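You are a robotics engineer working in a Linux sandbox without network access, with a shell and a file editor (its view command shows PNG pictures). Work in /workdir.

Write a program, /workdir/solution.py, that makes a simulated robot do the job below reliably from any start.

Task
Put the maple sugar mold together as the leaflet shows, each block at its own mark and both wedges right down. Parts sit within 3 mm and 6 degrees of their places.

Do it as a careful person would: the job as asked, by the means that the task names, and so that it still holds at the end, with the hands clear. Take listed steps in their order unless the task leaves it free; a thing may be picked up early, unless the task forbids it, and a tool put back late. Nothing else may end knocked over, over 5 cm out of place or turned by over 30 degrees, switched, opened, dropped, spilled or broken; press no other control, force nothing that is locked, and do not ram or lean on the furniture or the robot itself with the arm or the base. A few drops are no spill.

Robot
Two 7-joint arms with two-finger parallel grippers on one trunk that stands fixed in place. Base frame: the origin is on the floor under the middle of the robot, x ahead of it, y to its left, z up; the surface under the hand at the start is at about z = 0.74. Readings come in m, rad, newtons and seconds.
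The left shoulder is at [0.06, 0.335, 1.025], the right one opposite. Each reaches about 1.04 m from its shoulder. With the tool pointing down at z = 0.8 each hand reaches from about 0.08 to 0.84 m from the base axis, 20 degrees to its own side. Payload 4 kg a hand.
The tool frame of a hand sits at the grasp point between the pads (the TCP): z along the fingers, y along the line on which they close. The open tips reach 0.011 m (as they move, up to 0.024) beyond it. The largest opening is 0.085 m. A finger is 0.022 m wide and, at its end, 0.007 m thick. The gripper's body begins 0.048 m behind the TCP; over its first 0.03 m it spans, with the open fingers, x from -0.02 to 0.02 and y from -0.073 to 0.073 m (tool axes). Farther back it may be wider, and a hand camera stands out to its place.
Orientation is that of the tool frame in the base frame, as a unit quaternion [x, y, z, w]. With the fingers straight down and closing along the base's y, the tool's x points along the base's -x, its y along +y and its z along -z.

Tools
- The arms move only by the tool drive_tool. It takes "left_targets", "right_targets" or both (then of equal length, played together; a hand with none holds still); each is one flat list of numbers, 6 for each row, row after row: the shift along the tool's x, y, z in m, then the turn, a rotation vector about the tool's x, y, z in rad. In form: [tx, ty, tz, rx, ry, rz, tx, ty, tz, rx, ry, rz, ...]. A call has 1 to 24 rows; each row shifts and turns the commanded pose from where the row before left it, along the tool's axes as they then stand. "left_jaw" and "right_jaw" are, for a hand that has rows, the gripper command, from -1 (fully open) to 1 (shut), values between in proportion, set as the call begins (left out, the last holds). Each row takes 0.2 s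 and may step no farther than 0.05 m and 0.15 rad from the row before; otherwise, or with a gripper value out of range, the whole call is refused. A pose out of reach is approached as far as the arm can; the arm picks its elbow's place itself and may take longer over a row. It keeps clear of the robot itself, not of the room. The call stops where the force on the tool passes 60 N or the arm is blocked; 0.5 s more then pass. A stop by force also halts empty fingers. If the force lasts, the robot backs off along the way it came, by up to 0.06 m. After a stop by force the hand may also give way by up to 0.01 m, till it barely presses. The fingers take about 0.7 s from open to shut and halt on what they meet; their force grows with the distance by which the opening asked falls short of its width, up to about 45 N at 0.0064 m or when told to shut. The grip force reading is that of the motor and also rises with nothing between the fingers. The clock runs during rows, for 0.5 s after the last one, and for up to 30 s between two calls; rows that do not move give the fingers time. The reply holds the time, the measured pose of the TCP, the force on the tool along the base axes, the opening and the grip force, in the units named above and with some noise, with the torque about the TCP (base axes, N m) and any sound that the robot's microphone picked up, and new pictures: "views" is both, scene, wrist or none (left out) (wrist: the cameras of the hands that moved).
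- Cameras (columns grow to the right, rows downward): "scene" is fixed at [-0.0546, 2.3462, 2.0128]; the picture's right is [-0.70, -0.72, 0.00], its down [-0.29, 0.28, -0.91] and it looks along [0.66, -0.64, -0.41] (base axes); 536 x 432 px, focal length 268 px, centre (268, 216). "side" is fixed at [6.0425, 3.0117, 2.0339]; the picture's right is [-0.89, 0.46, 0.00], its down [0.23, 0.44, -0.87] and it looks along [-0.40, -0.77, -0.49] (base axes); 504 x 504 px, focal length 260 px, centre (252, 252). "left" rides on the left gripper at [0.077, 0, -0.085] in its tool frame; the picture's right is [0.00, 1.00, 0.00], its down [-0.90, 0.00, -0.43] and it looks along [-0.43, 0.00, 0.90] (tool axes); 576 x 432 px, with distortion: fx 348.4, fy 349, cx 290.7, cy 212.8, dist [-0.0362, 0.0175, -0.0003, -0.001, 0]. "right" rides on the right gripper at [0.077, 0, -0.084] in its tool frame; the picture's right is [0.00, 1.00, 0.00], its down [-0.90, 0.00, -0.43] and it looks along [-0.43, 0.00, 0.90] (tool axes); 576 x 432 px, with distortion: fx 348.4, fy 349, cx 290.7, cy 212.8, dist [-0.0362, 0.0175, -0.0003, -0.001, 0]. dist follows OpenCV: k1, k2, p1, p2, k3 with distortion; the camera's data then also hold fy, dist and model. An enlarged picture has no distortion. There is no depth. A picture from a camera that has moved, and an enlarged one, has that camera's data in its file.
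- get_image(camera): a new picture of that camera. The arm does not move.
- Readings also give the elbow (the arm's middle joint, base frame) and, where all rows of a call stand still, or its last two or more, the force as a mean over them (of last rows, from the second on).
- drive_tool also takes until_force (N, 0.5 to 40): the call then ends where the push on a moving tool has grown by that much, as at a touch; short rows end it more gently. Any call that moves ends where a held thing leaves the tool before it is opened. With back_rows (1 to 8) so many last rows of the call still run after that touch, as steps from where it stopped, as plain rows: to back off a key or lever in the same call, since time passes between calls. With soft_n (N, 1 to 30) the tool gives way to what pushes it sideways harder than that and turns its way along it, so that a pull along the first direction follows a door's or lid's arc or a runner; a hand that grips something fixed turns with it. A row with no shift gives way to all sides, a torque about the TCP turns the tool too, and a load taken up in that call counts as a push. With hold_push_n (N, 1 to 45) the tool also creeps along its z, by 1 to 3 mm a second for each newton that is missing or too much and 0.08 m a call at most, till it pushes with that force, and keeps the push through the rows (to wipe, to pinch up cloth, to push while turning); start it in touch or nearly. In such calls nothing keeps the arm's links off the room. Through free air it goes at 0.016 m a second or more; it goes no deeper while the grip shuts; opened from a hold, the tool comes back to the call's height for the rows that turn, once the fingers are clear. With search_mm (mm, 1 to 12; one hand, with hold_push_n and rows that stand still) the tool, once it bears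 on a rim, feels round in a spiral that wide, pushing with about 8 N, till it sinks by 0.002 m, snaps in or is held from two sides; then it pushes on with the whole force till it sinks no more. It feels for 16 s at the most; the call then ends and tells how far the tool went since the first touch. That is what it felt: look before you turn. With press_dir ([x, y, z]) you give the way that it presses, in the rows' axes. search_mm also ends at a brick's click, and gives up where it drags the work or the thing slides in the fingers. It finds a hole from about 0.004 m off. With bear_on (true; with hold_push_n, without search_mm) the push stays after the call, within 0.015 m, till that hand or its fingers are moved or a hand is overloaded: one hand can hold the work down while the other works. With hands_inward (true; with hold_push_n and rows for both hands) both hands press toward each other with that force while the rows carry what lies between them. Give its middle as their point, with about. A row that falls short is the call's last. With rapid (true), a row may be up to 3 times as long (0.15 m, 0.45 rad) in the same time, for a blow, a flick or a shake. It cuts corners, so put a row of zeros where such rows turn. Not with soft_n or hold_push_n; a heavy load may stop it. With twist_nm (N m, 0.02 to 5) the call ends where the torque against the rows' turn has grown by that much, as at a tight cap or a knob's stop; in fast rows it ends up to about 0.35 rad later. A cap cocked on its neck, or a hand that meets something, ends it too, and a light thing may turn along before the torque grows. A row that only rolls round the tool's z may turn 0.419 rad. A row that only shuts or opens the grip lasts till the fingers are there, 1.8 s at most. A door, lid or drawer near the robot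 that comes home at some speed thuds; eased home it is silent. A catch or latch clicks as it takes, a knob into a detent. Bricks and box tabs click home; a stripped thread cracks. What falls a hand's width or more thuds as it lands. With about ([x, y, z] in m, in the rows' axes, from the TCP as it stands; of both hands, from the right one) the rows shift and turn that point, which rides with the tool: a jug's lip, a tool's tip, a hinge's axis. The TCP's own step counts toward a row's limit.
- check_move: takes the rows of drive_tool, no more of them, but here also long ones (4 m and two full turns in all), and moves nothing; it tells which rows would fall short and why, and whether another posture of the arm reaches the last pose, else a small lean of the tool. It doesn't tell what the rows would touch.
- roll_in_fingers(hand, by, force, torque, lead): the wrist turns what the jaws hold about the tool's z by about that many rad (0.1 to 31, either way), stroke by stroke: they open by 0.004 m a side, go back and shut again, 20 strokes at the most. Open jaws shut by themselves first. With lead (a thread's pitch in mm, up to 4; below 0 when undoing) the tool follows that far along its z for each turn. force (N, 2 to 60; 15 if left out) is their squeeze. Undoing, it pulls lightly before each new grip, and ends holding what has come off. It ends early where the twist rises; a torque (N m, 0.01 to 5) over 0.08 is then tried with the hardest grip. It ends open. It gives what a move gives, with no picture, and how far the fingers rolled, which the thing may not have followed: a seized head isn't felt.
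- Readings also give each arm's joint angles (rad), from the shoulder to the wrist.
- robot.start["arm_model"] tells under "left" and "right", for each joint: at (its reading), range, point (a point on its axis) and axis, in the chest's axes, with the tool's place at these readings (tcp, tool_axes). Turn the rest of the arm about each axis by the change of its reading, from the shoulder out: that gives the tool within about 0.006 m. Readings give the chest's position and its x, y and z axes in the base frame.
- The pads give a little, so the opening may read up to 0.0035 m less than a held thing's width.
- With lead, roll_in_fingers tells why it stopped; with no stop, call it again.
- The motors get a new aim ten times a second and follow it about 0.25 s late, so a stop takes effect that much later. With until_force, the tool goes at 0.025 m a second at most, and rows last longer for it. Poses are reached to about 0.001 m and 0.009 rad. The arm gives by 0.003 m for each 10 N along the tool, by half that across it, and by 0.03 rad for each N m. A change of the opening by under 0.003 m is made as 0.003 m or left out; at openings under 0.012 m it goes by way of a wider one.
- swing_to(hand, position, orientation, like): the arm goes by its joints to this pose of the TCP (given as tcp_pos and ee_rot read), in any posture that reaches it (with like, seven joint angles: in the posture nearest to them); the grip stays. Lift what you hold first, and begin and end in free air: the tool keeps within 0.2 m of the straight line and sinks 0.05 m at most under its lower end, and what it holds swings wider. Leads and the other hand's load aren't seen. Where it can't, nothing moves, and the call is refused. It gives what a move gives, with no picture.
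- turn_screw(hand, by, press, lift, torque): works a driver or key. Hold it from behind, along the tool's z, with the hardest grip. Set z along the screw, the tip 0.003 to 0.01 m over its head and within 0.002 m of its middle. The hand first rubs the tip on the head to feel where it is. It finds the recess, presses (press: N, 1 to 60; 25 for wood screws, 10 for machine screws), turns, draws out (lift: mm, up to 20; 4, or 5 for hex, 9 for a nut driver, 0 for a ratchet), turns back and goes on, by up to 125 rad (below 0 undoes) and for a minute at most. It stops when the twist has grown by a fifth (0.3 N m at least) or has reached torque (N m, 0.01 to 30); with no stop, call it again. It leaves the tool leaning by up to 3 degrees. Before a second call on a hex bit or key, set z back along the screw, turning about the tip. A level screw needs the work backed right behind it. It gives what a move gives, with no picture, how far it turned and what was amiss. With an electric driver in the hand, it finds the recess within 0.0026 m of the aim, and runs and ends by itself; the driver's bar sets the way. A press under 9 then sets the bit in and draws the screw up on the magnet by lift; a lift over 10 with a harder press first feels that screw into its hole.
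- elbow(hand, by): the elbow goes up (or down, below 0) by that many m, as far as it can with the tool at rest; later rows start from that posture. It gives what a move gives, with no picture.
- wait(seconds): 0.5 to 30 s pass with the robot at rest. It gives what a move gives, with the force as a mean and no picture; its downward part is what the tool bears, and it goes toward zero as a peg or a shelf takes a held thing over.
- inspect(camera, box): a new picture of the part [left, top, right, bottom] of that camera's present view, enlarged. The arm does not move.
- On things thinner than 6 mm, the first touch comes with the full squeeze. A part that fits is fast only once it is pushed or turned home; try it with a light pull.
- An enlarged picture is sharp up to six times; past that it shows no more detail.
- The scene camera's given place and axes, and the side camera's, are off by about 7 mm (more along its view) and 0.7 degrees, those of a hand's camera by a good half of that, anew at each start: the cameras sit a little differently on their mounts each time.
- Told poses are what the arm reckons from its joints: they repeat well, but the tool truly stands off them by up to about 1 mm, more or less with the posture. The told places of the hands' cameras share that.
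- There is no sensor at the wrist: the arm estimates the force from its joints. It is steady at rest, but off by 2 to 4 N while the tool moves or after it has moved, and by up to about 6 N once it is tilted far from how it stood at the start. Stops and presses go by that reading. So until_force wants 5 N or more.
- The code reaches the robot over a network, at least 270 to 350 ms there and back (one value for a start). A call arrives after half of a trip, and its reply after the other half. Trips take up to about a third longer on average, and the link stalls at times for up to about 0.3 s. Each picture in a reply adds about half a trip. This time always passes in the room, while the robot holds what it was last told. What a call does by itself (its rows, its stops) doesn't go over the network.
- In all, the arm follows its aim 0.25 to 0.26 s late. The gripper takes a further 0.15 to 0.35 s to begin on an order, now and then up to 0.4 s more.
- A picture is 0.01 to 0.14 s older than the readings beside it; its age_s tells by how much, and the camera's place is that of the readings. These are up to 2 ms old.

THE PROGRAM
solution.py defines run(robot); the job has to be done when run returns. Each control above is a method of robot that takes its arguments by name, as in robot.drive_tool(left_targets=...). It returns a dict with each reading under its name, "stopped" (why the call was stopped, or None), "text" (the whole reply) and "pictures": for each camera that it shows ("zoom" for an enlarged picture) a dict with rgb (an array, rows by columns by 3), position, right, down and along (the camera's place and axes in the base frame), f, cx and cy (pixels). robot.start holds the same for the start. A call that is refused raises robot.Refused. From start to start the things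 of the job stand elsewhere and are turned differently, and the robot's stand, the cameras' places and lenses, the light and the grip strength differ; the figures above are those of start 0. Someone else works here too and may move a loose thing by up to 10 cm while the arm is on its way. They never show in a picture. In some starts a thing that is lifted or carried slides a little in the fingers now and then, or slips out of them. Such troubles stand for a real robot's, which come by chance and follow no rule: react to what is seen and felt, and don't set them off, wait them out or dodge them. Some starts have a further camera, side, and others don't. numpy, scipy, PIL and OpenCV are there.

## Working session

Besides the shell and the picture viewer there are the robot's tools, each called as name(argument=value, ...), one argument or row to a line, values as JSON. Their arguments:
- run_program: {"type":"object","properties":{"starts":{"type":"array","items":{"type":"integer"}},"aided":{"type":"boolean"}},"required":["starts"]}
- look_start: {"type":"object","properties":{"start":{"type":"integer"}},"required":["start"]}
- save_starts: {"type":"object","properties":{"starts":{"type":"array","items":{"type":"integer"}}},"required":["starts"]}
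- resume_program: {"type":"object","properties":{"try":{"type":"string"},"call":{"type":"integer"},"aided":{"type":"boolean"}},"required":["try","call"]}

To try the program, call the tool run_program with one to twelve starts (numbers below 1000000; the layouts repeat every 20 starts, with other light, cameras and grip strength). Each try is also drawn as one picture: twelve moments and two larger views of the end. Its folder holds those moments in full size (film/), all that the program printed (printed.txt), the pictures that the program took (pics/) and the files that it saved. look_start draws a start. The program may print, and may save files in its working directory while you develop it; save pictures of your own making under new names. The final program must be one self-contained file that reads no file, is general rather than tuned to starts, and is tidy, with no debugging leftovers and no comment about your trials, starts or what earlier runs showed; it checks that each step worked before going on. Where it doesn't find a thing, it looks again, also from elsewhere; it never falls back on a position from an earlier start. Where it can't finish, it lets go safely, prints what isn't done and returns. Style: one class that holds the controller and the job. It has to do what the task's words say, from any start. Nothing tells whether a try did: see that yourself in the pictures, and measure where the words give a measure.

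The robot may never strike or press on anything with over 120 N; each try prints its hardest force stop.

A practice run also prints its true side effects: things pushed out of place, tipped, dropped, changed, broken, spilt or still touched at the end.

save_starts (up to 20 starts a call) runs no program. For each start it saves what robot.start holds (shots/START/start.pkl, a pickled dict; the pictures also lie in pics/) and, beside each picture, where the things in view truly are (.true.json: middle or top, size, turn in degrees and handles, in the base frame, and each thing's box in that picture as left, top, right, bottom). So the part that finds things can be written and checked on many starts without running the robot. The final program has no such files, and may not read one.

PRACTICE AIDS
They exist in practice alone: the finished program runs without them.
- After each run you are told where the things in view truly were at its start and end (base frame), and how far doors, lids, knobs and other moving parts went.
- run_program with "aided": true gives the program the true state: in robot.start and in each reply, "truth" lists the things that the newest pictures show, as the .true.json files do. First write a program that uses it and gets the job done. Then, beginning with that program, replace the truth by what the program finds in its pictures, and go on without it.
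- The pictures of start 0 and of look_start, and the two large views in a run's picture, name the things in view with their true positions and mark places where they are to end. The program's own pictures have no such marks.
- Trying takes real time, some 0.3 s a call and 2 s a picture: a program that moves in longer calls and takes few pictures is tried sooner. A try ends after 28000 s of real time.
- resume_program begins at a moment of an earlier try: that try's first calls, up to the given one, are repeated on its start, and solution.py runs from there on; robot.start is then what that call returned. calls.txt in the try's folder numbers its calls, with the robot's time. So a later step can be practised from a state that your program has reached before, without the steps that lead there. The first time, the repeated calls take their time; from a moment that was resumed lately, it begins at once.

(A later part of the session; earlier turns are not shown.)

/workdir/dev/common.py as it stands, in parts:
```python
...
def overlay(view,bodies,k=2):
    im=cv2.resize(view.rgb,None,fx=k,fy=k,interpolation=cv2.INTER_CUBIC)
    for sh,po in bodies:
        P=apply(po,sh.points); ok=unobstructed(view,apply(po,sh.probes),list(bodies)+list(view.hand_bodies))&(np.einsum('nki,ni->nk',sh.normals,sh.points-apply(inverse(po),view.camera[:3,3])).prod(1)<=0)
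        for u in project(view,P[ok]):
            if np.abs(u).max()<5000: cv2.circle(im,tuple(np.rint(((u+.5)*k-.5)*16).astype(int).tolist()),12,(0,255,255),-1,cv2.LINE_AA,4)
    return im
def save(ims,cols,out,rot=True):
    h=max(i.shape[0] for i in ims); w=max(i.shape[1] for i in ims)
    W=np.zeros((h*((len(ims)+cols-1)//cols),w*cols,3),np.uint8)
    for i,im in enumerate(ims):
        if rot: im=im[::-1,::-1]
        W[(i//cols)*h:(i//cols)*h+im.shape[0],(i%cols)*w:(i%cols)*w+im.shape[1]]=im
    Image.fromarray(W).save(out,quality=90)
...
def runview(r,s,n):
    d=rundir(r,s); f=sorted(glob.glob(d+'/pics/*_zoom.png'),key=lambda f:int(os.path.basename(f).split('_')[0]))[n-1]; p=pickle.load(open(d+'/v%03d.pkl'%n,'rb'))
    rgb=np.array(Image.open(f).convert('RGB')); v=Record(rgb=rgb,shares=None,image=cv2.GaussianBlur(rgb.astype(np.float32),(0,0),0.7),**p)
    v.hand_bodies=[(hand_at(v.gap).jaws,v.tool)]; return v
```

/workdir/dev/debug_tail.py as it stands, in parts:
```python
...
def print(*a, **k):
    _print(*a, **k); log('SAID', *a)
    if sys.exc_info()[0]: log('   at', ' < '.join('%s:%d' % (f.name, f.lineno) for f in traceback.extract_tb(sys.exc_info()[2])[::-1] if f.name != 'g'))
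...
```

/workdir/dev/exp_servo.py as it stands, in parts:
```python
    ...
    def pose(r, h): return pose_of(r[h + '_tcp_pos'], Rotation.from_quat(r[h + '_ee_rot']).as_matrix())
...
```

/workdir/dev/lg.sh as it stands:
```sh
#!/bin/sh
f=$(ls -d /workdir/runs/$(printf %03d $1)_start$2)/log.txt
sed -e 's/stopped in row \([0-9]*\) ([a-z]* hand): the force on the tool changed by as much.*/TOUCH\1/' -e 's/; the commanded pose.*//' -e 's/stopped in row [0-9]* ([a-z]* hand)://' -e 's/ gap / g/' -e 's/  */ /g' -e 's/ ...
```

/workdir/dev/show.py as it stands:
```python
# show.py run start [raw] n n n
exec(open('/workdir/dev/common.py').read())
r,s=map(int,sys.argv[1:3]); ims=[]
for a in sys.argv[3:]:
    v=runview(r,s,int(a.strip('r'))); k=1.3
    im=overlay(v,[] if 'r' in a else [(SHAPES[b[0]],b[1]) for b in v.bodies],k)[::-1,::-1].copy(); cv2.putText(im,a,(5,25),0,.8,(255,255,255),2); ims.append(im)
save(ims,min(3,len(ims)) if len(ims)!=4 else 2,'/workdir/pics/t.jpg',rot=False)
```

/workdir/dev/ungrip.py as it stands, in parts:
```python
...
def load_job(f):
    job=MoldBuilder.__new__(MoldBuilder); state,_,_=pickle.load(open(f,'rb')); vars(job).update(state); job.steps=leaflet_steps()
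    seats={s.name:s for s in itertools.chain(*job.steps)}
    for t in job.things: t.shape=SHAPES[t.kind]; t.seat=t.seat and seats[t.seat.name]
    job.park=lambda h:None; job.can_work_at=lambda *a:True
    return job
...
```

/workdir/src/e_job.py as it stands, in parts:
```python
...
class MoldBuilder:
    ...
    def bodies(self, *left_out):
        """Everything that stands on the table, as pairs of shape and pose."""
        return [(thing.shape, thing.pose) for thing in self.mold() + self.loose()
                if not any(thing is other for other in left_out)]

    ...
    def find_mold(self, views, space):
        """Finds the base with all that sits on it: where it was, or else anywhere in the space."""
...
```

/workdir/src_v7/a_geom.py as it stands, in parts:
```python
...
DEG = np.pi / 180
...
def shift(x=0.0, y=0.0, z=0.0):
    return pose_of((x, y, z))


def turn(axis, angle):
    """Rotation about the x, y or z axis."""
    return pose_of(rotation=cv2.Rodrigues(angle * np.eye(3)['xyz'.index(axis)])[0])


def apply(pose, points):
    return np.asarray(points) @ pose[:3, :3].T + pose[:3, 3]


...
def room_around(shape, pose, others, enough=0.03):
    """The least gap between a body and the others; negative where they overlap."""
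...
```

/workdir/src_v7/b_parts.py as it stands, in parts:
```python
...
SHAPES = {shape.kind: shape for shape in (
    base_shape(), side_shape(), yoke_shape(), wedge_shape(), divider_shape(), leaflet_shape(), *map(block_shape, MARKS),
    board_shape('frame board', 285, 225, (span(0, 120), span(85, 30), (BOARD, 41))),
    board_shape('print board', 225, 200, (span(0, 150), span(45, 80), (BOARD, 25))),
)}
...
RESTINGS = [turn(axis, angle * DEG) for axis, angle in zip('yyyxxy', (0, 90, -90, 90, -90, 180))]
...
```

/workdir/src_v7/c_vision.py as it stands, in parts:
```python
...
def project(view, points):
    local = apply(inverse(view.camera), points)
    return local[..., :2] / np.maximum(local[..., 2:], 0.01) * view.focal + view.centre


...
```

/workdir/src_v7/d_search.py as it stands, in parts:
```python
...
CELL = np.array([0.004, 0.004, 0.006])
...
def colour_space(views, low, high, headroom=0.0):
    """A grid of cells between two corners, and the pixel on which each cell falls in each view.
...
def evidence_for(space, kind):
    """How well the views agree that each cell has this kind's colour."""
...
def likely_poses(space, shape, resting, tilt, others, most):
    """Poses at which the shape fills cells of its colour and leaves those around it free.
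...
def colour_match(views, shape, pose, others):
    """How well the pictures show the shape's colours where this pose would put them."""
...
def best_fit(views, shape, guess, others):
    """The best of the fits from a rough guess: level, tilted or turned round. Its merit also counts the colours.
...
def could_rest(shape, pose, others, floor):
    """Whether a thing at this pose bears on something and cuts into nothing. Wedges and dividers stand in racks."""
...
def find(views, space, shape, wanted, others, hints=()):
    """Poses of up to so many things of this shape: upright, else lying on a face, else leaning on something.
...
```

View /workdir/pics/t.jpg

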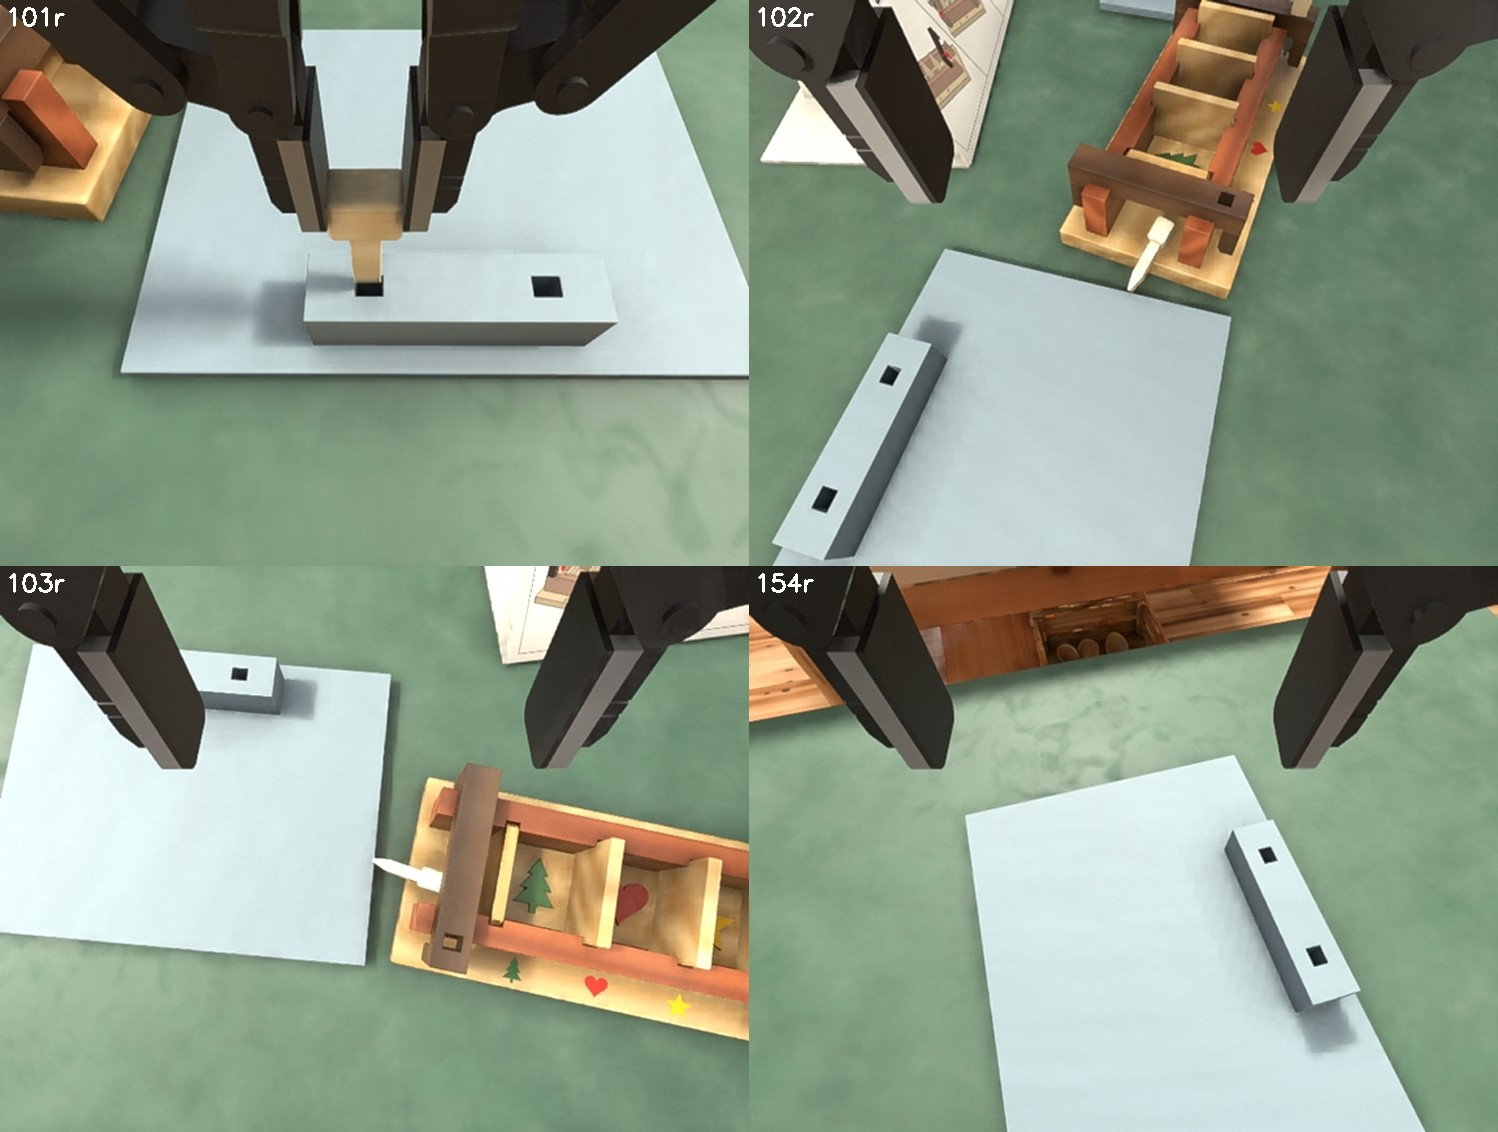

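```bash
cd /workdir && cat dev/common.py | sed -n 1,60p; ls runs/030_start116/pics | sed -n 1,6p; ls runs/030_start116/pics | wc -l; ls runs/030_start116/v*.pkl | wc -l; dev/lg.sh 30 116 | grep -n -B3 -A2 'SAID Setback: the yoke' | cut -c1-150
```

```text
import sys,json,glob,pickle,os
src=''.join(open(f).read() for f in sorted(glob.glob('/workdir/src/[a-e]*.py')))
exec(src)
from PIL import Image
np.set_printoptions(precision=2,suppress=True,linewidth=170)
def view_from(p):
    cam=pose_of(p['position'],Rotation.from_matrix(np.array([p['right'],p['down'],p['along']]).T).as_matrix())
    rgb=p['rgb']; c=np.array([p['cx'],p['cy']])-0.5
    if 'dist' in p:
        K=np.array([[p['f'],0,c[0]],[0,p['fy'],c[1]],[0,0,1]]); K2=K.copy(); K2[1,1]=p['f']
        rgb=cv2.undistort(rgb,K,np.array(p['dist']),None,K2)
    return Record(rgb=rgb,image=cv2.GaussianBlur(rgb.astype(np.float32),(0,0),0.7),camera=cam,told=cam,shares=None,focal=p['f'],centre=c,hand_bodies=[])
def load_pkl(f): return view_from(pickle.load(open(f,'rb'))[0])
def load_png(f):
    p=json.load(open(f[:-4]+'.json')); p['rgb']=np.array(Image.open(f).convert('RGB')); return view_from(p)
def overlay(view,bodies,k=2):
    im=cv2.resize(view.rgb,None,fx=k,fy=k,interpolation=cv2.INTER_CUBIC)
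    for sh,po in bodies:
        P=apply(po,sh.points); ok=unobstructed(view,apply(po,sh.probes),list(bodies)+list(view.hand_bodies))&(np.einsum('nki,ni->nk',sh.normals,sh.points-apply(inverse(po),view.camera[:3,3])).prod(1)<=0)
        for u in project(view,P[ok]):
            if np.abs(u).max()<5000: cv2.circle(im,tuple(np.rint(((u+.5)*k-.5)*16).astype(int).tolist()),12,(0,255,255),-1,cv2.LINE_AA,4)
    return im
def save(ims,cols,out,rot=True):
    h=max(i.shape[0] for i in ims); w=max(i.shape[1] for i in ims)
    W=np.zeros((h*((len(ims)+cols-1)//cols),w*cols,3),np.uint8)
    for i,im in enumerate(ims):
        if rot: im=im[::-1,::-1]
        W[(i//cols)*h:(i//cols)*h+im.shape[0],(i%cols)*w:(i%cols)*w+im.shape[1]]=im
    Image.fromarray(W).save(out,quality=90)
def P(x,y,z,yaw): return shift(x,y,z)@turn('z',yaw*DEG)
def rectify(view,plane,xs,ys,res=0.2):
    X,Y=np.meshgrid(np.arange(xs[0],xs[1],res),np.arange(ys[1],ys[0],-res))
    u=project(view,apply(plane,np.stack([X,Y,0*X],-1)*MM)).astype(np.float32)
    return cv2.remap(view.rgb,u,None,cv2.INTER_CUBIC)
def gridded(view,plane,xs,ys,res=0.2,g=10):
    im=rectify(view,plane,xs,ys,res); ov=im.copy()
    for x in np.arange(np.ceil(xs[0]/g)*g,xs[1],g):
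        u=int(round((x-xs[0])/res)); cv2.line(ov,(u,0),(u,im.shape[0]),(0,255,255),1); cv2.putText(im,'%d'%x,(u+2,12),0,0.4,(255,255,255),1); cv2.putText(ov,'%d'%x,(u+2,12),0,0.4,(255,255,255),1)
    for y in np.arange(np.ceil(ys[0]/g)*g,ys[1],g):
        v=int(round((ys[1]-y)/res)); cv2.line(ov,(0,v),(im.shape[1],v),(0,255,255),1); cv2.putText(im,'%d'%y,(2,v-2),0,0.4,(255,255,255),1); cv2.putText(ov,'%d'%y,(2,v-2),0,0.4,(255,255,255),1)
    return cv2.addWeighted(im,.65,ov,.35,0)
from scipy.spatial import cKDTree
def dimfit(build,params,groups,iters=5,free=None,show=None,spread=[.004]*3+[.01]*3):
    """groups: list of [views, pose, others]"""
    names=free or list(params)
    for it in range(iters):
        sh=build(**params); D=[]
        for n in names:
            s2=build(**{**params,n:params[n]+0.01}); d,i=cKDTree(np.c_[s2.points,np.abs(s2.directions)*1e-3]).query(np.c_[sh.points,np.abs(sh.directions)*1e-3]); dd=(s2.points[i]-sh.points)/0.01; dd[d>5e-5]=0; D.append(dd)
        D=np.stack(D,2); K=len(names); N=K+6*len(groups)
        A=[];b=[];w=[]
        for g,G in enumerate(groups):
            r=fit_pose(G[0],sh,G[1],spread,G[2] if len(G)>2 else (),search=it==0); G[1]=r.pose
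            if it==iters-1: print(' support %.2f'%r.support,end='')
            for v in G[0]:
                ch,st,sl=edge_profiles(v,sh,r.pose,G[2] if len(G)>2 else (),8,5000)
                off,wt=nearest_edges(st,np.zeros(len(ch)))
                row=np.zeros((len(ch),N)); row[:,:K]=np.einsum('ni,nik->nk',sl[:,:3]@r.pose[:3,:3],D[ch]); row[:,K+6*g:K+6*g+6]=sl
                A.append(row);b.append(off);w.append(wt)
        A=np.vstack(A);b=np.concatenate(b);w=np.concatenate(w);x=np.zeros(N)
000_left.json
000_left.png
000_right.json
000_right.png
000_scene.json
000_scene.png
576
283
406- drive t568 l 8 err [0.43 0.5 -0.4 0.15 -0.03 0.09] F [0.8 1.9 1.6] g44.4 uf9 
407- drive t570 l 1 err [0.14 0.1 -0.52 0.12 -0.03 0.07] F [0.8 2. 1.7] g21.9 
408- drive t572 l 6 err [-0.19 0.48 -0.22 0.02 0.06 0.06] F [-1.6 0.4 0.6] g21.9 
409:SAID Setback: the yoke slipped out of the left hand.
410- at check_holds:1034 < picture:1187 < lift:1563 < fetch:1590 < advance:1818 < build:1834
411-CHECKPOINT 358
--
444-DROP yoke [0.53 0.1 0.81] 18 18
445- drive t637 l 1 err [0.83 0.01 -0.15 0.03 -0.02 -0.01] F [-0.8 1.2 -0.5] g33.9 
446- drive t639 l 1 err [0.67 0.11 -0.22 0.03 -0.01 0.11] F [-0.8 1.1 -0.5] g0.0 
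447:SAID Setback: the yoke slipped out of the left hand.
448- at check_holds:1034 < drive:1046 < dropping:1955 < try_travel:1140 < travel:1146 < insert:1664 < set_in:1689 < deliver:1610 < advance:1810 < buil
449-CHECKPOINT 394
```

```bash
cd /workdir && grep -n -A10 'def runview' dev/common.py; ls runs/030_start116/pics | sed -n '7,14p'; dev/lg.sh 30 116 | sed -n '395,409p' | grep pic; for s in 119 122 124; do echo $s $(ls runs/030_start$s/pics/*zoom*.png | wc -l) $(ls runs/030_start$s/v*.pkl | wc -l); done
```

```text
107:def runview(r,s,n):
108-    d=rundir(r,s); f=sorted(glob.glob(d+'/pics/*_zoom.png'),key=lambda f:int(os.path.basename(f).split('_')[0]))[n-1]; p=pickle.load(open(d+'/v%03d.pkl'%n,'rb'))
109-    rgb=np.array(Image.open(f).convert('RGB')); v=Record(rgb=rgb,shares=None,image=cv2.GaussianBlur(rgb.astype(np.float32),(0,0),0.7),**p)
110-    v.hand_bodies=[(hand_at(v.gap).jaws,v.tool)]; return v
000_side.json
000_side.png
009_zoom.json
009_zoom.png
014_zoom.json
014_zoom.png
019_zoom.json
019_zoom.png
 pic 70 left
 pic 71 left
119 159 159
122 178 178
124 238 238
```

```bash
cd /workdir && f=$(ls runs/030_start116/pics/*_zoom.png | sort -t/ -k4 -n | sed -n 72p); mv $f ${f%.png}_x.png
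cat > dev/w116.py <<'E'
exec(open('/workdir/dev/ungrip.py').read().split("if __name__")[0])
job=load_job('/workdir/runs/030_start116/state514.pkl'); V=[runview(30,116,n) for n in (101,102,103)]
p=job.trouble_spot; space=colour_space(V,(*(p[:2]-.22),job.table+.002),(*(p[:2]+.22),job.table+.14),.07)
job.find_mold(V,space); sh=SHAPES['wedge']; best=[]
for res in RESTINGS[1:5]:
  for yaw in range(0,360,15):
    g=shift(.530,.132,.764)@turn('z',yaw*DEG)@res@shift(*-sh.middle)
    f=best_fit(V,sh,g,job.bodies()); best.append(f)
best.sort(key=lambda f:-f.merit)
for f in best[:5]: print('%.2f %.2f'%(f.merit,f.support),f.count,'col %.2f'%colour_match(V,sh,f.pose,job.bodies()),apply(f.pose,sh.middle)*1e3,f.pose[:3,2],f.pose[:3,0],could_rest(sh,f.pose,job.bodies(),space.low[2]))
f=best[0]; pickle.dump(f.pose,open('/tmp/w116.pkl','wb'))
pts=apply(f.pose,np.array([[0,0,.05],[0,0,.03],[0,0,.015]]))
ims=[]
for v in V:
    u=np.rint(project(v,pts)).astype(int)
    for c,r in u:
        if 0<=r<432 and 0<=c<576: print(v.rgb[r,c],{k:round(float(s[r,c]),2) for k,s in v.shares.items() if s[r,c]>.05})
    k=4; c,r=np.clip(u[1],60,(516,372)); ims.append(overlay(v,[(sh,f.pose)],k)[(r-60)*k:(r+60)*k,(c-60)*k:(c+60)*k])
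save(ims,3,'/workdir/pics/t.jpg')
E
python dev/w116.py
```

```text
0.69 0.79 384 col 0.54 [531.05 131.47 764.41] [-0.22 -0.98  0.03] [-0.15  0.06  0.99] False
0.68 0.79 384 col 0.52 [531.05 131.47 764.41] [-0.22 -0.98  0.03] [ 0.15 -0.06 -0.99] False
0.67 0.77 337 col 0.53 [530.86 129.55 761.61] [-0.23 -0.97  0.04] [-0.04  0.05  1.  ] False
0.67 0.77 337 col 0.52 [530.86 129.55 761.61] [-0.23 -0.97  0.04] [ 0.04 -0.05 -1.  ] False
0.66 0.76 421 col 0.54 [530.92 131.89 764.57] [-0.24 -0.97  0.07] [-0.08  0.09  0.99] False
[254 255 229] {'paper': 0.69, 'wedge': 0.31}
[255 255 241] {'paper': 0.75, 'wedge': 0.23}
[255 255 237] {'paper': 0.87, 'wedge': 0.13}
[255 255 250] {'board': 0.14, 'paper': 0.22, 'wedge': 0.6}
[255 255 255] {'board': 0.23, 'paper': 0.08, 'wedge': 0.58}
[255 255 255] {'board': 0.24, 'paper': 0.08, 'wedge': 0.58}
[150 122 100] {'yoke': 0.98}
[151 138 124] {'paper': 0.55, 'yoke': 0.15, 'wedge': 0.27}
[255 255 255] {'board': 0.3, 'paper': 0.08, 'wedge': 0.58}
```

View /workdir/pics/t.jpg

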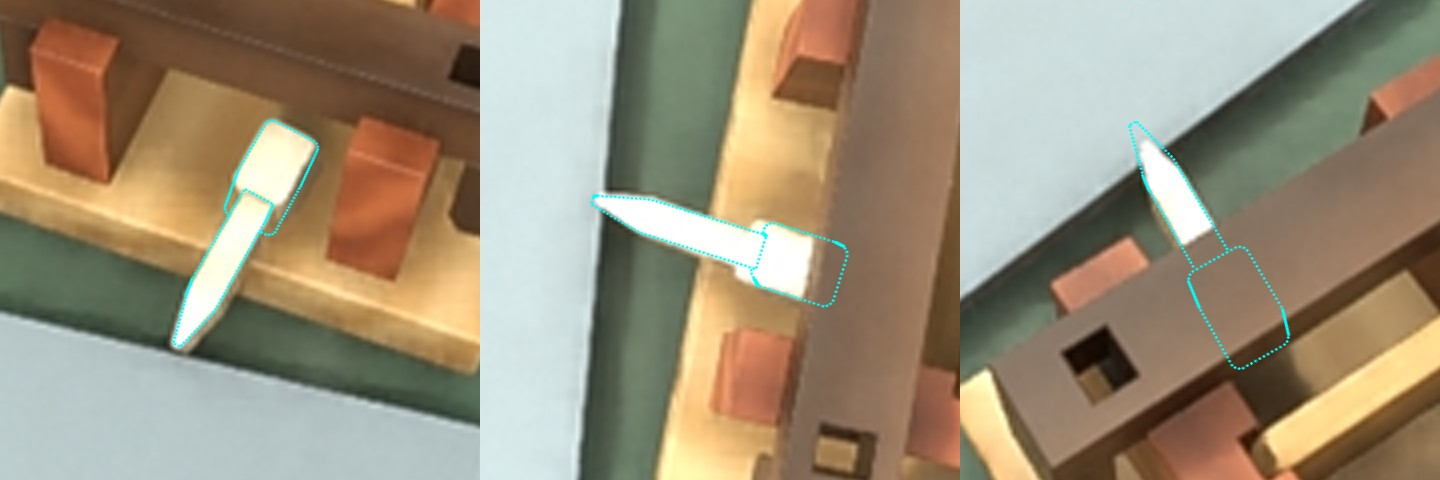

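```bash
cd /workdir && cat src/c_vision.py | sed -n 1,117p; cat > dev/w116b.py <<'E'
exec(open('/workdir/dev/ungrip.py').read().split("if __name__")[0])
job=load_job('/workdir/runs/030_start116/state514.pkl'); V=[runview(30,116,n) for n in (101,102,103)]
p=job.trouble_spot; space=colour_space(V,(*(p[:2]-.22),job.table+.002),(*(p[:2]+.22),job.table+.14),.07)
job.find_mold(V,space); sh=SHAPES['wedge']; g0=pickle.load(open('/tmp/w116.pkl','rb')); B=job.bodies()
def show(f): print('%.2f %.2f'%(f.merit,f.support),f.count,'col %.2f'%colour_match(V,sh,f.pose,B),apply(f.pose,sh.middle)*1e3,f.pose[:3,2],f.pose[:3,0],'room %.1f'%(1e3*room_around(sh,f.pose,B)))
for t in (-20,-10,10,20): show(best_fit(V,sh,g0@shift(*sh.middle)@turn('y',t*DEG)@shift(*-sh.middle),B))
for rs,tilt,most in ((RESTINGS[1:],0,4),(RESTINGS,45*DEG,6)):
  print('round',tilt)
  for r in rs:
    for g in likely_poses(space,sh,r,tilt,B,most):
        if np.linalg.norm(apply(g,sh.middle)-apply(g0,sh.middle))<.02 and g[:3,2]@g0[:3,2]>.5:
            print('  guess',apply(g,sh.middle)*1e3,g[:3,2],g[:3,0],end=' -> '); show(best_fit(V,sh,g,B))
E
python dev/w116b.py
```

```text
# ---------------------------------------------------------------- pictures

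def project(view, points):
    local = apply(inverse(view.camera), points)
    return local[..., :2] / np.maximum(local[..., 2:], 0.01) * view.focal + view.centre


def in_frame(view, pixels, margin=3):
    size = np.array(view.image.shape[1::-1])
    return ((pixels > margin) & (pixels < size - 1 - margin)).all(-1)


def unobstructed(view, points, bodies):
    """Which points none of the bodies (pairs of shape and pose) hides from the camera."""
    seen = np.ones(len(points), bool)
    eye = view.camera[:3, 3]
    sight = unit(points - eye)
    for shape, pose in bodies:
        middle = apply(pose, shape.middle) - eye
        radius = np.linalg.norm(shape.high - shape.low) / 2
        near = seen & (middle @ middle - (sight @ middle) ** 2 < radius ** 2)
        if near.any():
            into = inverse(pose)
            seen[near] = ~hidden(shape.faces, apply(into, eye), apply(into, points[near]))
    return seen


def edge_profiles(view, shape, pose, others, reach, most):
    """Edge strength across each visible crease, reach pixels either way, and how a twist moves the crease."""
    points = apply(pose, shape.points)
    facing = np.einsum('nki,ni->nk', shape.normals, shape.points - apply(inverse(pose), view.camera[:3, 3]))
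    chosen = np.flatnonzero(in_frame(view, project(view, points)) & (facing.prod(1) <= 0))
    chosen = chosen[::max(1, len(chosen) // (2 * most))]
    chosen = chosen[unobstructed(view, apply(pose, shape.probes[chosen]), [(shape, pose), *view.hand_bodies, *others])]
    points = points[chosen]
    pixels = project(view, points)
    along = project(view, points + MM * shape.directions[chosen] @ pose[:3, :3].T) - pixels
    normal = unit(along) @ [[0, 1], [-1, 0]]
    offsets = np.arange(-reach - 1, reach + 2)
    if not len(chosen):
        return chosen, np.zeros((0, 2 * reach + 1)), np.zeros((0, 6))
    colours = 0
    for aside in (-1.2, 0, 1.2):
        grid = ((pixels + aside * unit(along))[:, None] + offsets[:, None] * normal[:, None]).astype(np.float32)
        colours = colours + cv2.remap(view.image, grid, None, cv2.INTER_LINEAR, borderMode=cv2.BORDER_REPLICATE) / 3
    strength = np.linalg.norm(colours[:, 2:] - colours[:, :-2], axis=2)
    strength /= np.sqrt(colours.mean((1, 2)) / 255 + 0.1)[:, None] * 25
    moved = np.stack([project(view, points + 1e-4 * axis) - pixels for axis in np.eye(3)], 2) / 1e-4
    slope = np.einsum('ni,nij->nj', normal, moved)
    return chosen, strength, np.c_[slope, np.cross(points - pose[:3, 3], slope)]


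def nearest_edges(strength, expected):
    """Sub-pixel offset and weight of the edge that lies nearest to the expected offset in each profile."""
    before, here, after = strength[:, :-2], strength[:, 1:-1], strength[:, 2:]
    peak = (here > before) & (here >= after) & (here > 0.25)
    offsets = np.arange(here.shape[1]) - here.shape[1] // 2
    offsets = offsets + 0.5 * (before - after) / np.minimum(before - 2 * here + after, -1e-6)
    appeal = np.where(peak, np.sqrt(np.minimum(here, 3)) / (1 + ((offsets - expected[:, None]) / 1.5) ** 2), 0)
    best = np.arange(len(here)), appeal.argmax(1)
    return np.where(peak[best], offsets[best], 99), np.minimum(here[best], 1) * peak[best]


def coarse_twist(strength, slopes, spread, rng):
    """The twist, within about the spread, that lays the most creases on edges (cross-entropy search)."""
    reach = strength.shape[1] // 2
    strength = np.minimum(strength, 1).astype(np.float32)
    strength -= strength.mean(1, keepdims=True)
    rows = np.arange(len(strength)) * strength.shape[1]
    mean, scatter = np.zeros(6), np.diag(spread ** 2)
    for blur, count in ((reach / 8, 1500), (reach / 12, 600), (reach / 20, 400), (0.3, 300), (0.3, 300)):
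        table = cv2.GaussianBlur(strength, (0, 1), max(blur, 0.3)).ravel()
        twists = np.vstack([mean, rng.multivariate_normal(mean, scatter, count, method='eigh')])
        columns = np.clip(np.rint(twists @ slopes.T).astype(int) + reach, 0, 2 * reach)
        score = table[rows + columns].mean(1) - 0.002 * ((twists / spread) ** 2).sum(1)
        best = twists[np.argsort(-score)[:15]]
        mean = best[:3].mean(0)
        scatter = np.cov(best.T) + np.diag((0.03 * spread) ** 2)
    return best[0]


def fit_pose(views, shape, guess, spread, others=(), search=True):
    """Lays the shape's creases on the pictures' edges, from a guess that is good to about the spread.

    The result tells the pose, the share of the visible creases that found an edge, and the information matrix.
    """
    spread, pose, rng = np.asarray(spread, float), guess, np.random.default_rng(0)

    def measure(reach, most):
        _, strengths, slopes = zip(*(edge_profiles(view, shape, pose, others, reach, most) for view in views))
        return np.vstack(strengths), np.vstack(slopes)

    if search:
        for scale in (1.0, 0.35):
            slopes = measure(1, 60)[1]
            if len(slopes) < 6:
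                break
            reach = int(np.clip(2.5 * scale * np.linalg.norm(slopes * spread, axis=1).max(), 4, 60))
            pose = nudged(pose, coarse_twist(*measure(reach, 400 // len(views)), scale * spread, rng))
    support, count, information = 0.0, 0, np.diag(spread ** -2)
    for _ in range(2):
        strength, slopes = measure(5, 1500)
        count = len(slopes)
        if count < 6:
            break
        twist, drift = np.zeros(6), twist_between(guess, pose)
        for width in (2.0, 1.4, 1.0, 0.8, 0.8):
            offsets, weights = nearest_edges(strength, slopes @ twist)
            misfit = offsets - slopes @ twist
            trust = weights / (1 + (misfit / width) ** 2) ** 2 * min(1, 100 / count)
            information = (slopes.T * trust) @ slopes + np.diag(spread ** -2)
            twist = np.linalg.solve(information, slopes.T @ (trust * offsets) - drift / spread ** 2)
        pose = nudged(pose, twist)
        support = np.mean(weights * np.exp(-(misfit / 1.5) ** 2))
    return Record(pose=pose, support=support, count=count, information=information)
0.66 0.75 379 col 0.53 [530.65 130.56 765.34] [-0.19 -0.97 -0.13] [-0.18 -0.09  0.98] room -7.5
0.66 0.76 348 col 0.53 [530.68 129.57 764.08] [-0.18 -0.97 -0.14] [-0.18 -0.1   0.98] room -7.9
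0.74 0.85 388 col 0.54 [531.4  131.78 762.96] [-0.25 -0.95  0.2 ] [-0.1   0.23  0.97] room -3.7
0.75 0.86 419 col 0.54 [531.15 131.69 763.93] [-0.27 -0.89  0.36] [-0.06  0.39  0.92] room -0.2
round 0
round 0.7853981633974483
```

```bash
cd /workdir && cat > dev/w116c.py <<'E'
exec(open('/workdir/dev/ungrip.py').read().split("if __name__")[0])
job=load_job('/workdir/runs/030_start116/state514.pkl'); sh=SHAPES['wedge']; g0=pickle.load(open('/tmp/w116.pkl','rb'))@shift(*sh.middle)@turn('y',20*DEG)@shift(*-sh.middle)
_cs=colour_shares
def blown(image):
    s=_cs(image); s['wedge']=np.maximum(s['wedge'],np.clip((image.min(2)-200)/25,0,1)); return s
def paper(image):
    s=_cs(image); s['wedge']=s['wedge']+s['paper']; return s
for name,colour_shares in (('plain',_cs),('blown',blown),('paper',paper)):
 for ns in ((101,102,103),(126,127,128),(155,156,157)):
  V=[runview(30,116,n) for n in ns]; p=np.array([.53,.14,0]); space=colour_space(V,(*(p[:2]-.22),job.table+.002),(*(p[:2]+.22),job.table+.14),.07)
  job.find_mold(V,space); B=job.bodies(); ev=evidence_for(space,'wedge')
  pts=apply(g0,np.array([[0,0,z] for z in (.01,.02,.03,.04,.05)])); print(name,ns,ev[tuple(np.rint((pts-space.low)/CELL).astype(int).T)],'cells',(ev>.45).sum(),end=' ')
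  for g in find(V,space,sh,1,B): print(apply(g,sh.middle)*1e3,g[:3,2],end='')
  print()
E
python dev/w116c.py
```

```text
plain (101, 102, 103) [0.59 0.47 0.48 0.44 0.36] cells 2359 
plain (126, 127, 128) [0.77 0.74 0.77 0.75 0.77] cells 1380 [530.94 132.49 766.8 ] [-0.25 -0.95  0.19]
plain (155, 156, 157) [0.58 0.53 0.58 0.44 0.25] cells 3626 
blown (101, 102, 103) [0.91 0.91 0.91 0.51 0.5 ] cells 20453 [530.95 135.82 769.43] [-0.29 -0.69  0.67]
blown (126, 127, 128) [0.77 0.74 0.77 0.75 0.77] cells 10597 [530.93 131.35 765.62] [-0.25 -0.94  0.23]
blown (155, 156, 157) [0.91 0.91 0.91 0.51 0.51] cells 24309 [530.35 135.6  769.76] [-0.33 -0.68  0.65]
paper (101, 102, 103) [0.69 0.75 0.76 0.45 0.48] cells 8306 [720.95 -68.99 784.11] [-0.07 -0.68  0.73]
paper (126, 127, 128) [0.77 0.74 0.77 0.75 0.77] cells 1750 [530.9  131.79 766.19] [-0.25 -0.94  0.22]
paper (155, 156, 157) [0.68 0.74 0.67 0.45 0.5 ] cells 7951 [717.84 -62.67 786.13] [-0.16 -0.69  0.71]
```

```bash
cd /workdir && for s in 124 119; do echo == $s; dev/lg.sh 30 $s | grep -vE '^ drive|^ check|^ see|^ at |CHECK |^ ->' | awk '/DROP wedge/{f=1} f' | cut -c1-130 | tr '\n' '|' | sed 's/| pic \([0-9]*\) [a-z]*/,\1/g; s/|CHECKPOINT/ CP/g; s/| offset \[[^]]* \([0-9.-]*\) *\] \[[^]]*\]/ h\1/g' | tr '|' '\n' | head -60; done
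```

```text
== 124
DROP wedge [0.72 0.35 0.8 ] 2 10
SAID Setback: the wedge slipped out of the left hand. CP 515
RECOVER,102,103,104
STOCK 14s missing {} lost False table 0.7401
 + wedge [622.89 336.23 758.65] [110. -13. 83.]  CP 529
CHOOSE wedge left ['tree-end wedge'] cost 1.95 tip [0. -0. 46.5] dir [0. -0. -1.] w 22 [44. 32.] lean [1. 0.] of 1280 0.2s,105,106,107 CP 544
CHOOSE wedge left ['star-end wedge'] cost 0.09 tip [-0.75 0.85 47.76] dir [0. -0.01 -1. ] w 22 [32.] lean [0.] of 4 0.0s
DROP wedge [0.7 0.39 0.8 ] 3 11
SAID Setback: the wedge slipped out of the left hand. CP 549
RECOVER,108,109,110
STOCK 14s missing {} lost False table 0.7401
 + wedge [622.97 336.45 757.94] [109. -6. 84.] 
 + wedge [710.03 364.85 757.98] [94. -0. 85.]  CP 563
CHOOSE none of 0 0.0s
PASS 0.2s wedge left [] cost 2.79 tip [0. 1.16 19.1 ] dir [0. -0.97 -0.26] w 10 [32.] lean [11.] 
CHOOSE wedge left [] cost 2.79 tip [0. 1.16 19.1 ] dir [0. -0.97 -0.26] w 10 [32.] lean [11.] of 1 0.0s,111,112,113 CP 581
CHOOSE none of 0 0.0s
PASS 0.1s wedge left [] cost 0.63 tip [0.62 1.05 18.86] dir [0.03 -0.96 -0.26] w 10 [] lean [] 
HAND_OVER,114,115,116,117 CP 604
CHOOSE wedge right ['tree-end wedge'] cost 1.09 tip [-1.01 -0.48 43.12] dir [-0. -0.01 -1. ] w 22 [32.] lean [0.] of 2 0.0s,118 h58.24,119 h46.25,120 h36.11,121 h24.59,122 h38.05,123 h24.09,124 h39.02,125 h24.65
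SAID Setback: the tree-end wedge does not go in. CP 641
RECOVER,126,127,128
STOCK 2s missing {} lost False table 0.7401 CP 658
CHOOSE wedge right ['tree-end wedge'] cost 0.89 tip [-1.12 -0.17 42.74] dir [0.01 0.01 -1. ] w 22 [32.] lean [1.] of 2 0.0s,129 h58.98,130 h47.26,131 h,132 h47.94,133 h37.41,134 h48.09,135 h37.61
SAID Setback: the tree-end wedge does not go in. CP 692
RECOVER,136,137,138
STOCK 3s missing {} lost False table 0.7401
SURVEY,139,140,141,142,143,144,145,146,147,148
STOCK 18s missing {'wedge': 1} lost False table 0.7401,149,150,151,152,153,154,155,156,157,158,159,160
STOCK 21s missing {'wedge': 1} lost False table 0.7401 CP 808
PUT_DOWN
CHOOSE wedge right [] cost 1.67 tip [-1.07 -0.09 42.56] dir [0. -0. -1.] w 22 [34.] lean [0.] of 152 0.1s CP 816
RECOVER,161,162,163
STOCK 19s missing {'wedge': 1} lost False table 0.7401
SURVEY,164,165,166,167,168,169,170,171,172,173
STOCK 22s missing {'wedge': 1} lost False table 0.7401
 + wedge [643.27 43.89 769.94] [39. 0. -0.] ,174,175,176,177,178,179,180,181,182,183,184,185
STOCK 22s missing {'wedge': 1} lost False table 0.7401 CP 933
CHOOSE wedge left ['star-end wedge'] cost 1.48 tip [0. -0. 46.5] dir [0. -0. -1.] w 22 [44. 32.] lean [0. 1.] of 2424 0.1s,186,187,188 CP 948
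CHOOSE wedge left ['tree-end wedge'] cost 0.11 tip [1.01 0.21 45.71] dir [-0. -0. -1.] w 22 [32.] lean [1.] of 4 0.0s,189 h57.95,190 h45.47,191 h36.87,192 h23.54 CP 968
PRESS_HOME
CHOOSE wedge left [] cost 0.85 tip [0. -0. 39.5] dir [0. -0. -1.] w 22 [44.] lean [1.] of 800 0.0s,193,194
SEATED tree-end wedge CP 981
SAID Setback: no part for the star-end wedge is to be seen. CP 981
RECOVER
 SWING t: 1747.3
left_tcp_pos: [0.3811, 0.4198, 1.0195]
left_ee_rot: [-0.564, 0.826, -0.001, 0.0]
left_wrist_force: [-0.1, -0.6, -1.3]
left_ft_torque: [0.14, -0.06, 0.08]
left_finger_gap: 0.0504
left_grasp_force: 0.1
left_joint angles: [-0.719, 0.122, -0.492, 1.834, 0.061, 1.199, 2.149]
left_elbow: [0.0919,195,196,197
STOCK 17s missing {'wedge': 1} lost False table 0.7401
SURVEY,198,199,200,201,202,203,204,205,206,207
STOCK 20s missing {'wedge': 1} lost False table 0.7401,208,209,210,211,212,213
 SWING t: 1922.5
left_tcp_pos: [0.3806, 0.4192, 1.0197]
left_ee_rot: [-0.566, 0.825, 0.0, 0.0]
== 119
DROP wedge [0.62 0.02 0.81] 8 15
SAID Setback: the wedge slipped out of the left hand. CP 592
RECOVER,117,118,119
STOCK 7s missing {} lost False table 0.7396
 + wedge [687.27 -73.94 746.44] [33. 0. -84.]  CP 605
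CHOOSE wedge right ['star-end wedge'] cost 7.11 tip [0. -1.14 50.14] dir [0. 0.71 -0.71] w 22 [30. 32.] lean [39. 45.] of 276 0.6s,120,121,122 CP 623
CHOOSE wedge right ['star-end wedge'] cost 2.83 tip [0.16 -0.49 49.98] dir [-0.01 0.71 -0.71] w 22 [32.] lean [45.] of 2 0.0s,123 h50.91,124 h46.34,125 h36.73,126
SAID Setback: the star-end yoke is out of its seat. CP 641
RECOVER,127,128,129
STOCK 3s missing {} lost False table 0.7396 CP 657
CHOOSE wedge right ['star-end wedge'] cost 2.23 tip [-0.16 -2.41 54.34] dir [0.01 0.59 -0.81] w 22 [32.] lean [36.] of 2 0.0s,130 h,131 h45.43,132 h35.34,133
SAID Setback: the star-end yoke is out of its seat. CP 677
RECOVER,134,135,136
 STRAY star-end yoke
STOCK 6s missing {} lost False table 0.7396
 + yoke [561.4 -68.75 797.13] [-17. -2. 4.]  CP 693
PUT_DOWN
CHOOSE wedge right [] cost 3.70 tip [-0.25 -2.47 55.02] dir [0. 0.59 -0.81] w 22 [34.] lean [36.] of 259 0.1s CP 702
RECOVER,137,138,139
STOCK 9s missing {} lost False table 0.7396
 + wedge [502.42 47.25 746.9 ] [-126. -3. 84.]  CP 721
CHOOSE yoke right ['star-end yoke'] cost 2.13 tip [0. -54. 36.5] dir [0. -0. -1.] w 22 [44. 32.] lean [5. 0.] of 800 1.3s,140,141,142 CP 738
CHOOSE yoke right ['star-end yoke'] cost 1.04 tip [0.23 -53.65 37.3 ] dir [0. 0.01 -1. ] w 22 [32.] lean [1.] of 1 0.0s,143 h,144 h32.28,145 h11.22,146 h-1.42,147
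SEATED star-end yoke CP 761
CHOOSE wedge right ['star-end wedge'] cost 6.37 tip [0. 1.14 50.14] dir [0. -0.71 -0.71] w 22 [44. 32.] lean [39. 45.] of 264 0.2s,148,149,150 CP 778
CHOOSE wedge right ['star-end wedge'] cost 2.68 tip [0.18 -0.17 50.11] dir [0.01 -0.71 -0.71] w 22 [32.] lean [45.] of 2 0.0s,151 h57.34,152 h45.37,153 h34.24,154 h CP 798
PRESS_HOME
CHOOSE wedge left [] cost 0.71 tip [0. -0. 39.5] dir [0. -0. -1.] w 22 [44.] lean [1.] of 788 0.0s,155,156
SEATED star-end wedge CP 812,157,158,159
STOCK 3s missing {} lost False table 0.7396
SAID The mold is put together.
SAID seated 12 t 1415.8 cpu 138 rail 0.22 edge 0.50
```

```bash
cd /workdir && dev/lg.sh 30 124 | awk '/CHECKPOINT 604/{f=1} /CHECKPOINT 692/{f=0} f' | grep -vE 'see base|pic|see wedge 0.[89]' | cut -c1-130 | sed -n 1,50p; dev/lg.sh 30 124 | awk '/CHECKPOINT 981/{f=1} f' | grep -E 'STOCK|\+ |SAID|CHECKPOINT' | cut -c1-120;  python dev/show.py 30 124 121 131 133 136 137 138
```

```text
CHECKPOINT 604
CHOOSE wedge right ['tree-end wedge'] cost 1.09 tip [-1.01 -0.48 43.12] dir [-0. -0.01 -1. ] w 22 [32.] lean [0.] of 2 0.0s
 drive t1018 r 16 err [-0.35 0.23 -0.64 -0.04 -0.02 0.15] F [0.5 -0.3 -0.5] g22.0 q [0.5 0.8 -0.1 1.2 0. 1.2 -0.5] est -0.4 el [0.
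 offset [-1.62 -2.35 58.24] [-1.53 -2.15 58.32]
 drive t1021 r 2 err [-0.11 -0.62 -1.52 -0.26 -0.04 -0.08] F [2.7 -0.4 0.1] g22.0 
 drive t1022 r 1 err [-0.21 -0.52 -0.12 -0.26 -0.04 -0.08] F [1.4 -3.2 0.4] g22.0 
 offset [-0.65 0.55 46.25] [-0.4 0.76 46.36]
 drive t1026 r 1 err [0.47 -0.35 -0.69 0.24 0.35 0.28] F [0.8 -1.8 0.5] g22.0 
 drive t1031 r 24 err [-0.13 -0.19 1.3 0.13 0.34 0.28] F [1.1 0.4 0.8] g22.0 uf8 
 drive t1034 r 10 err [-0.13 -0.26 0.81 0.13 0.34 0.28] F [1.1 0.5 1.7] g22.0 uf8 
 offset [-0.09 0.84 36.11] [0.3 0.98 36.26]
 drive t1037 r 1 err [-0.44 -0.18 0.68 0.24 0.09 0.2 ] F [1. 0.3 1.6] g22.0 
 drive t1043 r 24 err [-0.34 -0.01 2.07 -0.22 0.06 0.08] F [2.1 -0.8 -0.4] g22.0 uf8 
 drive t1046 r 12 err [-0.14 0.31 2.28 -0.32 -0.07 0.08] F [3.2 -2.2 1. ] g22.0 uf8 
 offset [0.29 -0.43 24.59] [0.47 0.01 24.73]
 drive t1050 r 2 err [-0.48 0.32 2.56 -0.17 -0.29 0.14] F [2.5 -1.3 -1.1] g22.0 
 drive t1051 r 1 err [-0.58 0.22 2.06 -0.29 -0.3 0.14] F [2.4 -1.5 -1. ] g22.0 
 offset [0.11 -0.36 38.05] [0.24 0.3 38.23]
 drive t1054 r 1 err [-0.09 -0.14 0.54 0.31 0.03 -0.4 ] F [2.7 -2.4 0.7] g22.0 
 drive t1060 r 24 err [0.11 -0.17 1.93 0.08 0.02 -0.06] F [1.7 -0.3 1.2] g22.0 uf8 
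 drive t1063 r 12 err [0.11 0.05 2.14 -0.03 0.01 -0.06] F [1.7 -0.6 0.5] g22.0 uf8 
 offset [0.27 -0.31 24.09] [0.31 0.08 24.18]
 drive t1066 r 2 err [-0.76 -0.05 1.74 -0.25 0.11 0.09] F [2.7 -1. -0.7] g22.0 
 drive t1067 r 1 err [0.74 0.15 1.64 -0.25 0.11 0.09] F [0.5 -0.6 -1.5] g22.0 
 offset [0.17 0.01 39.02] [0.25 0.09 39.06]
 drive t1071 r 1 err [0.28 0.31 1.34 -0.12 -0.01 0.03] F [0.7 -1.9 0.9] g22.0 
 drive t1076 r 24 err [0.28 -0.02 1.93 -0.01 -0. 0.03] F [0.9 -1.2 2.5] g22.0 uf8 
 drive t1079 r 12 err [-0.02 -0.29 2.34 -0.12 -0.01 -0.08] F [-0.4 -1.7 1.7] g22.0 uf8 
 offset [0.05 -0.13 24.65] [0.19 0.22 24.75]
SAID Setback: the tree-end wedge does not go in.
 at insert:1683 < set_in:1689 < deliver:1610 < advance:1810 < build:1834
CHECKPOINT 641
RECOVER
 drive t1084 r 6 err [-0.2 -0.4 2.8 -0.19 0.06 -0.02] F [1.5 -1.9 0.2] g22.0 
 drive t1088 r 15 err [-1.1 -0.5 0.5 0.06 0.09 -0.21] F [2.5 -0.1 -0.9] g22.0 q [-1.3 0.3 -1.2 1.8 0.3 1.2 1.9] est 2.2 el [0.08 -
 drive t1094 l 24 err [-0.12 0.26 -0.04 0.09 0.28 0.06] F [-2.7 0.1 0. ] g85.2 q [0.1 0.6 -0.6 1.3 0.3 1.3 -1.8] est -1.6 el [0.31
 drive t1096 l 4 err [0.29 0.53 0.38 -0.28 0.25 0.09] F [-0.9 0.5 0.6] g85.2 
 drive t1103 l 24 err [0.13 0.05 0. 0.05 -0.14 0.14] F [-0.6 1.5 -0.1] g85.2 q [0.1 0.9 -1.1 1.2 0.8 1.4 0.4] est 0.9 el [0.38 0.3
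 drive t1107 l 15 err [0.33 0.55 -0.18 0.06 -0.05 0.02] F [-1. 1.2 -1.1] g85.2 q [0.2 1.1 -1.4 1. 1. 1.8 2.2] est 2.7 el [0.43 0.2
 drive t1112 l 9 err [-0.36 0.82 -0.12 0.13 -0.34 -0.16] F [0.4 0.2 0.1] g85.2 q [0.3 1. -1.3 1.1 1. 1.6 1.2] est 1.8 el [0.4 0.25
STOCK 2s missing {} lost False table 0.7401
CHECKPOINT 658
 drive t1121 l 15 err [-0.5 0. -0.3 -0.16 0.03 0.15] F [-0.5 -0.3 -0.8] g85.2 q [-1.3 0.8 -1.8 1.8 0.7 1.6 1.3] est 2.2 el [0.13 0
CHOOSE wedge right ['tree-end wedge'] cost 0.89 tip [-1.12 -0.17 42.74] dir [0.01 0.01 -1. ] w 22 [32.] lean [1.] of 2 0.0s
 drive t1125 r 16 err [-0. -0.29 0.81 -0.01 0.02 -0.01] F [4.2 -1.4 -1.8] g22.0 q [0.5 0.8 -0.1 1.2 0.1 1.2 -0.5] est -0.4 el [0.3
 offset [-2.15 -2.26 58.98] [-1.83 -0.72 59.46]
 drive t1129 r 2 err [0.23 -0.26 0.81 0.3 0.07 0.05] F [2.4 -1.4 -0.5] g22.0 
 offset [-0.37 0.28 47.26] [0.08 0.43 47.45]
 drive t1132 r 1 err [0.58 -0.26 1.04 0.33 0.31 0.08] F [3.5 -0.7 1.9] g22.0 
 drive t1138 r 24 err [-0.22 -0.09 1.73 0.13 -0.05 -0.04] F [2.9 1. -1. ] g22.0 uf8 
CHECKPOINT 981
SAID Setback: no part for the star-end wedge is to be seen.
CHECKPOINT 981
STOCK 17s missing {'wedge': 1} lost False table 0.7401
STOCK 20s missing {'wedge': 1} lost False table 0.7401
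STOCK 21s missing {'wedge': 1} lost False table 0.7401
 + leaflet [934.14 80.19 873.71] [-88. 0. -2.] 
CHECKPOINT 1099
SAID Setback: no part for the star-end wedge is to be seen.
CHECKPOINT 1099
STOCK 15s missing {} lost False table 0.7401
 + wedge [709.59 364.9 758. ] [94. 2. 87.] 
CHECKPOINT 1113
CHECKPOINT 1131
CHECKPOINT 1154
CHECKPOINT 1175
CHECKPOINT 1188
STOCK 3s missing {} lost False table 0.7401
SAID The mold is put together.
SAID seated 12 t 2178.1 cpu 297 rail 0.29 edge 0.70
```

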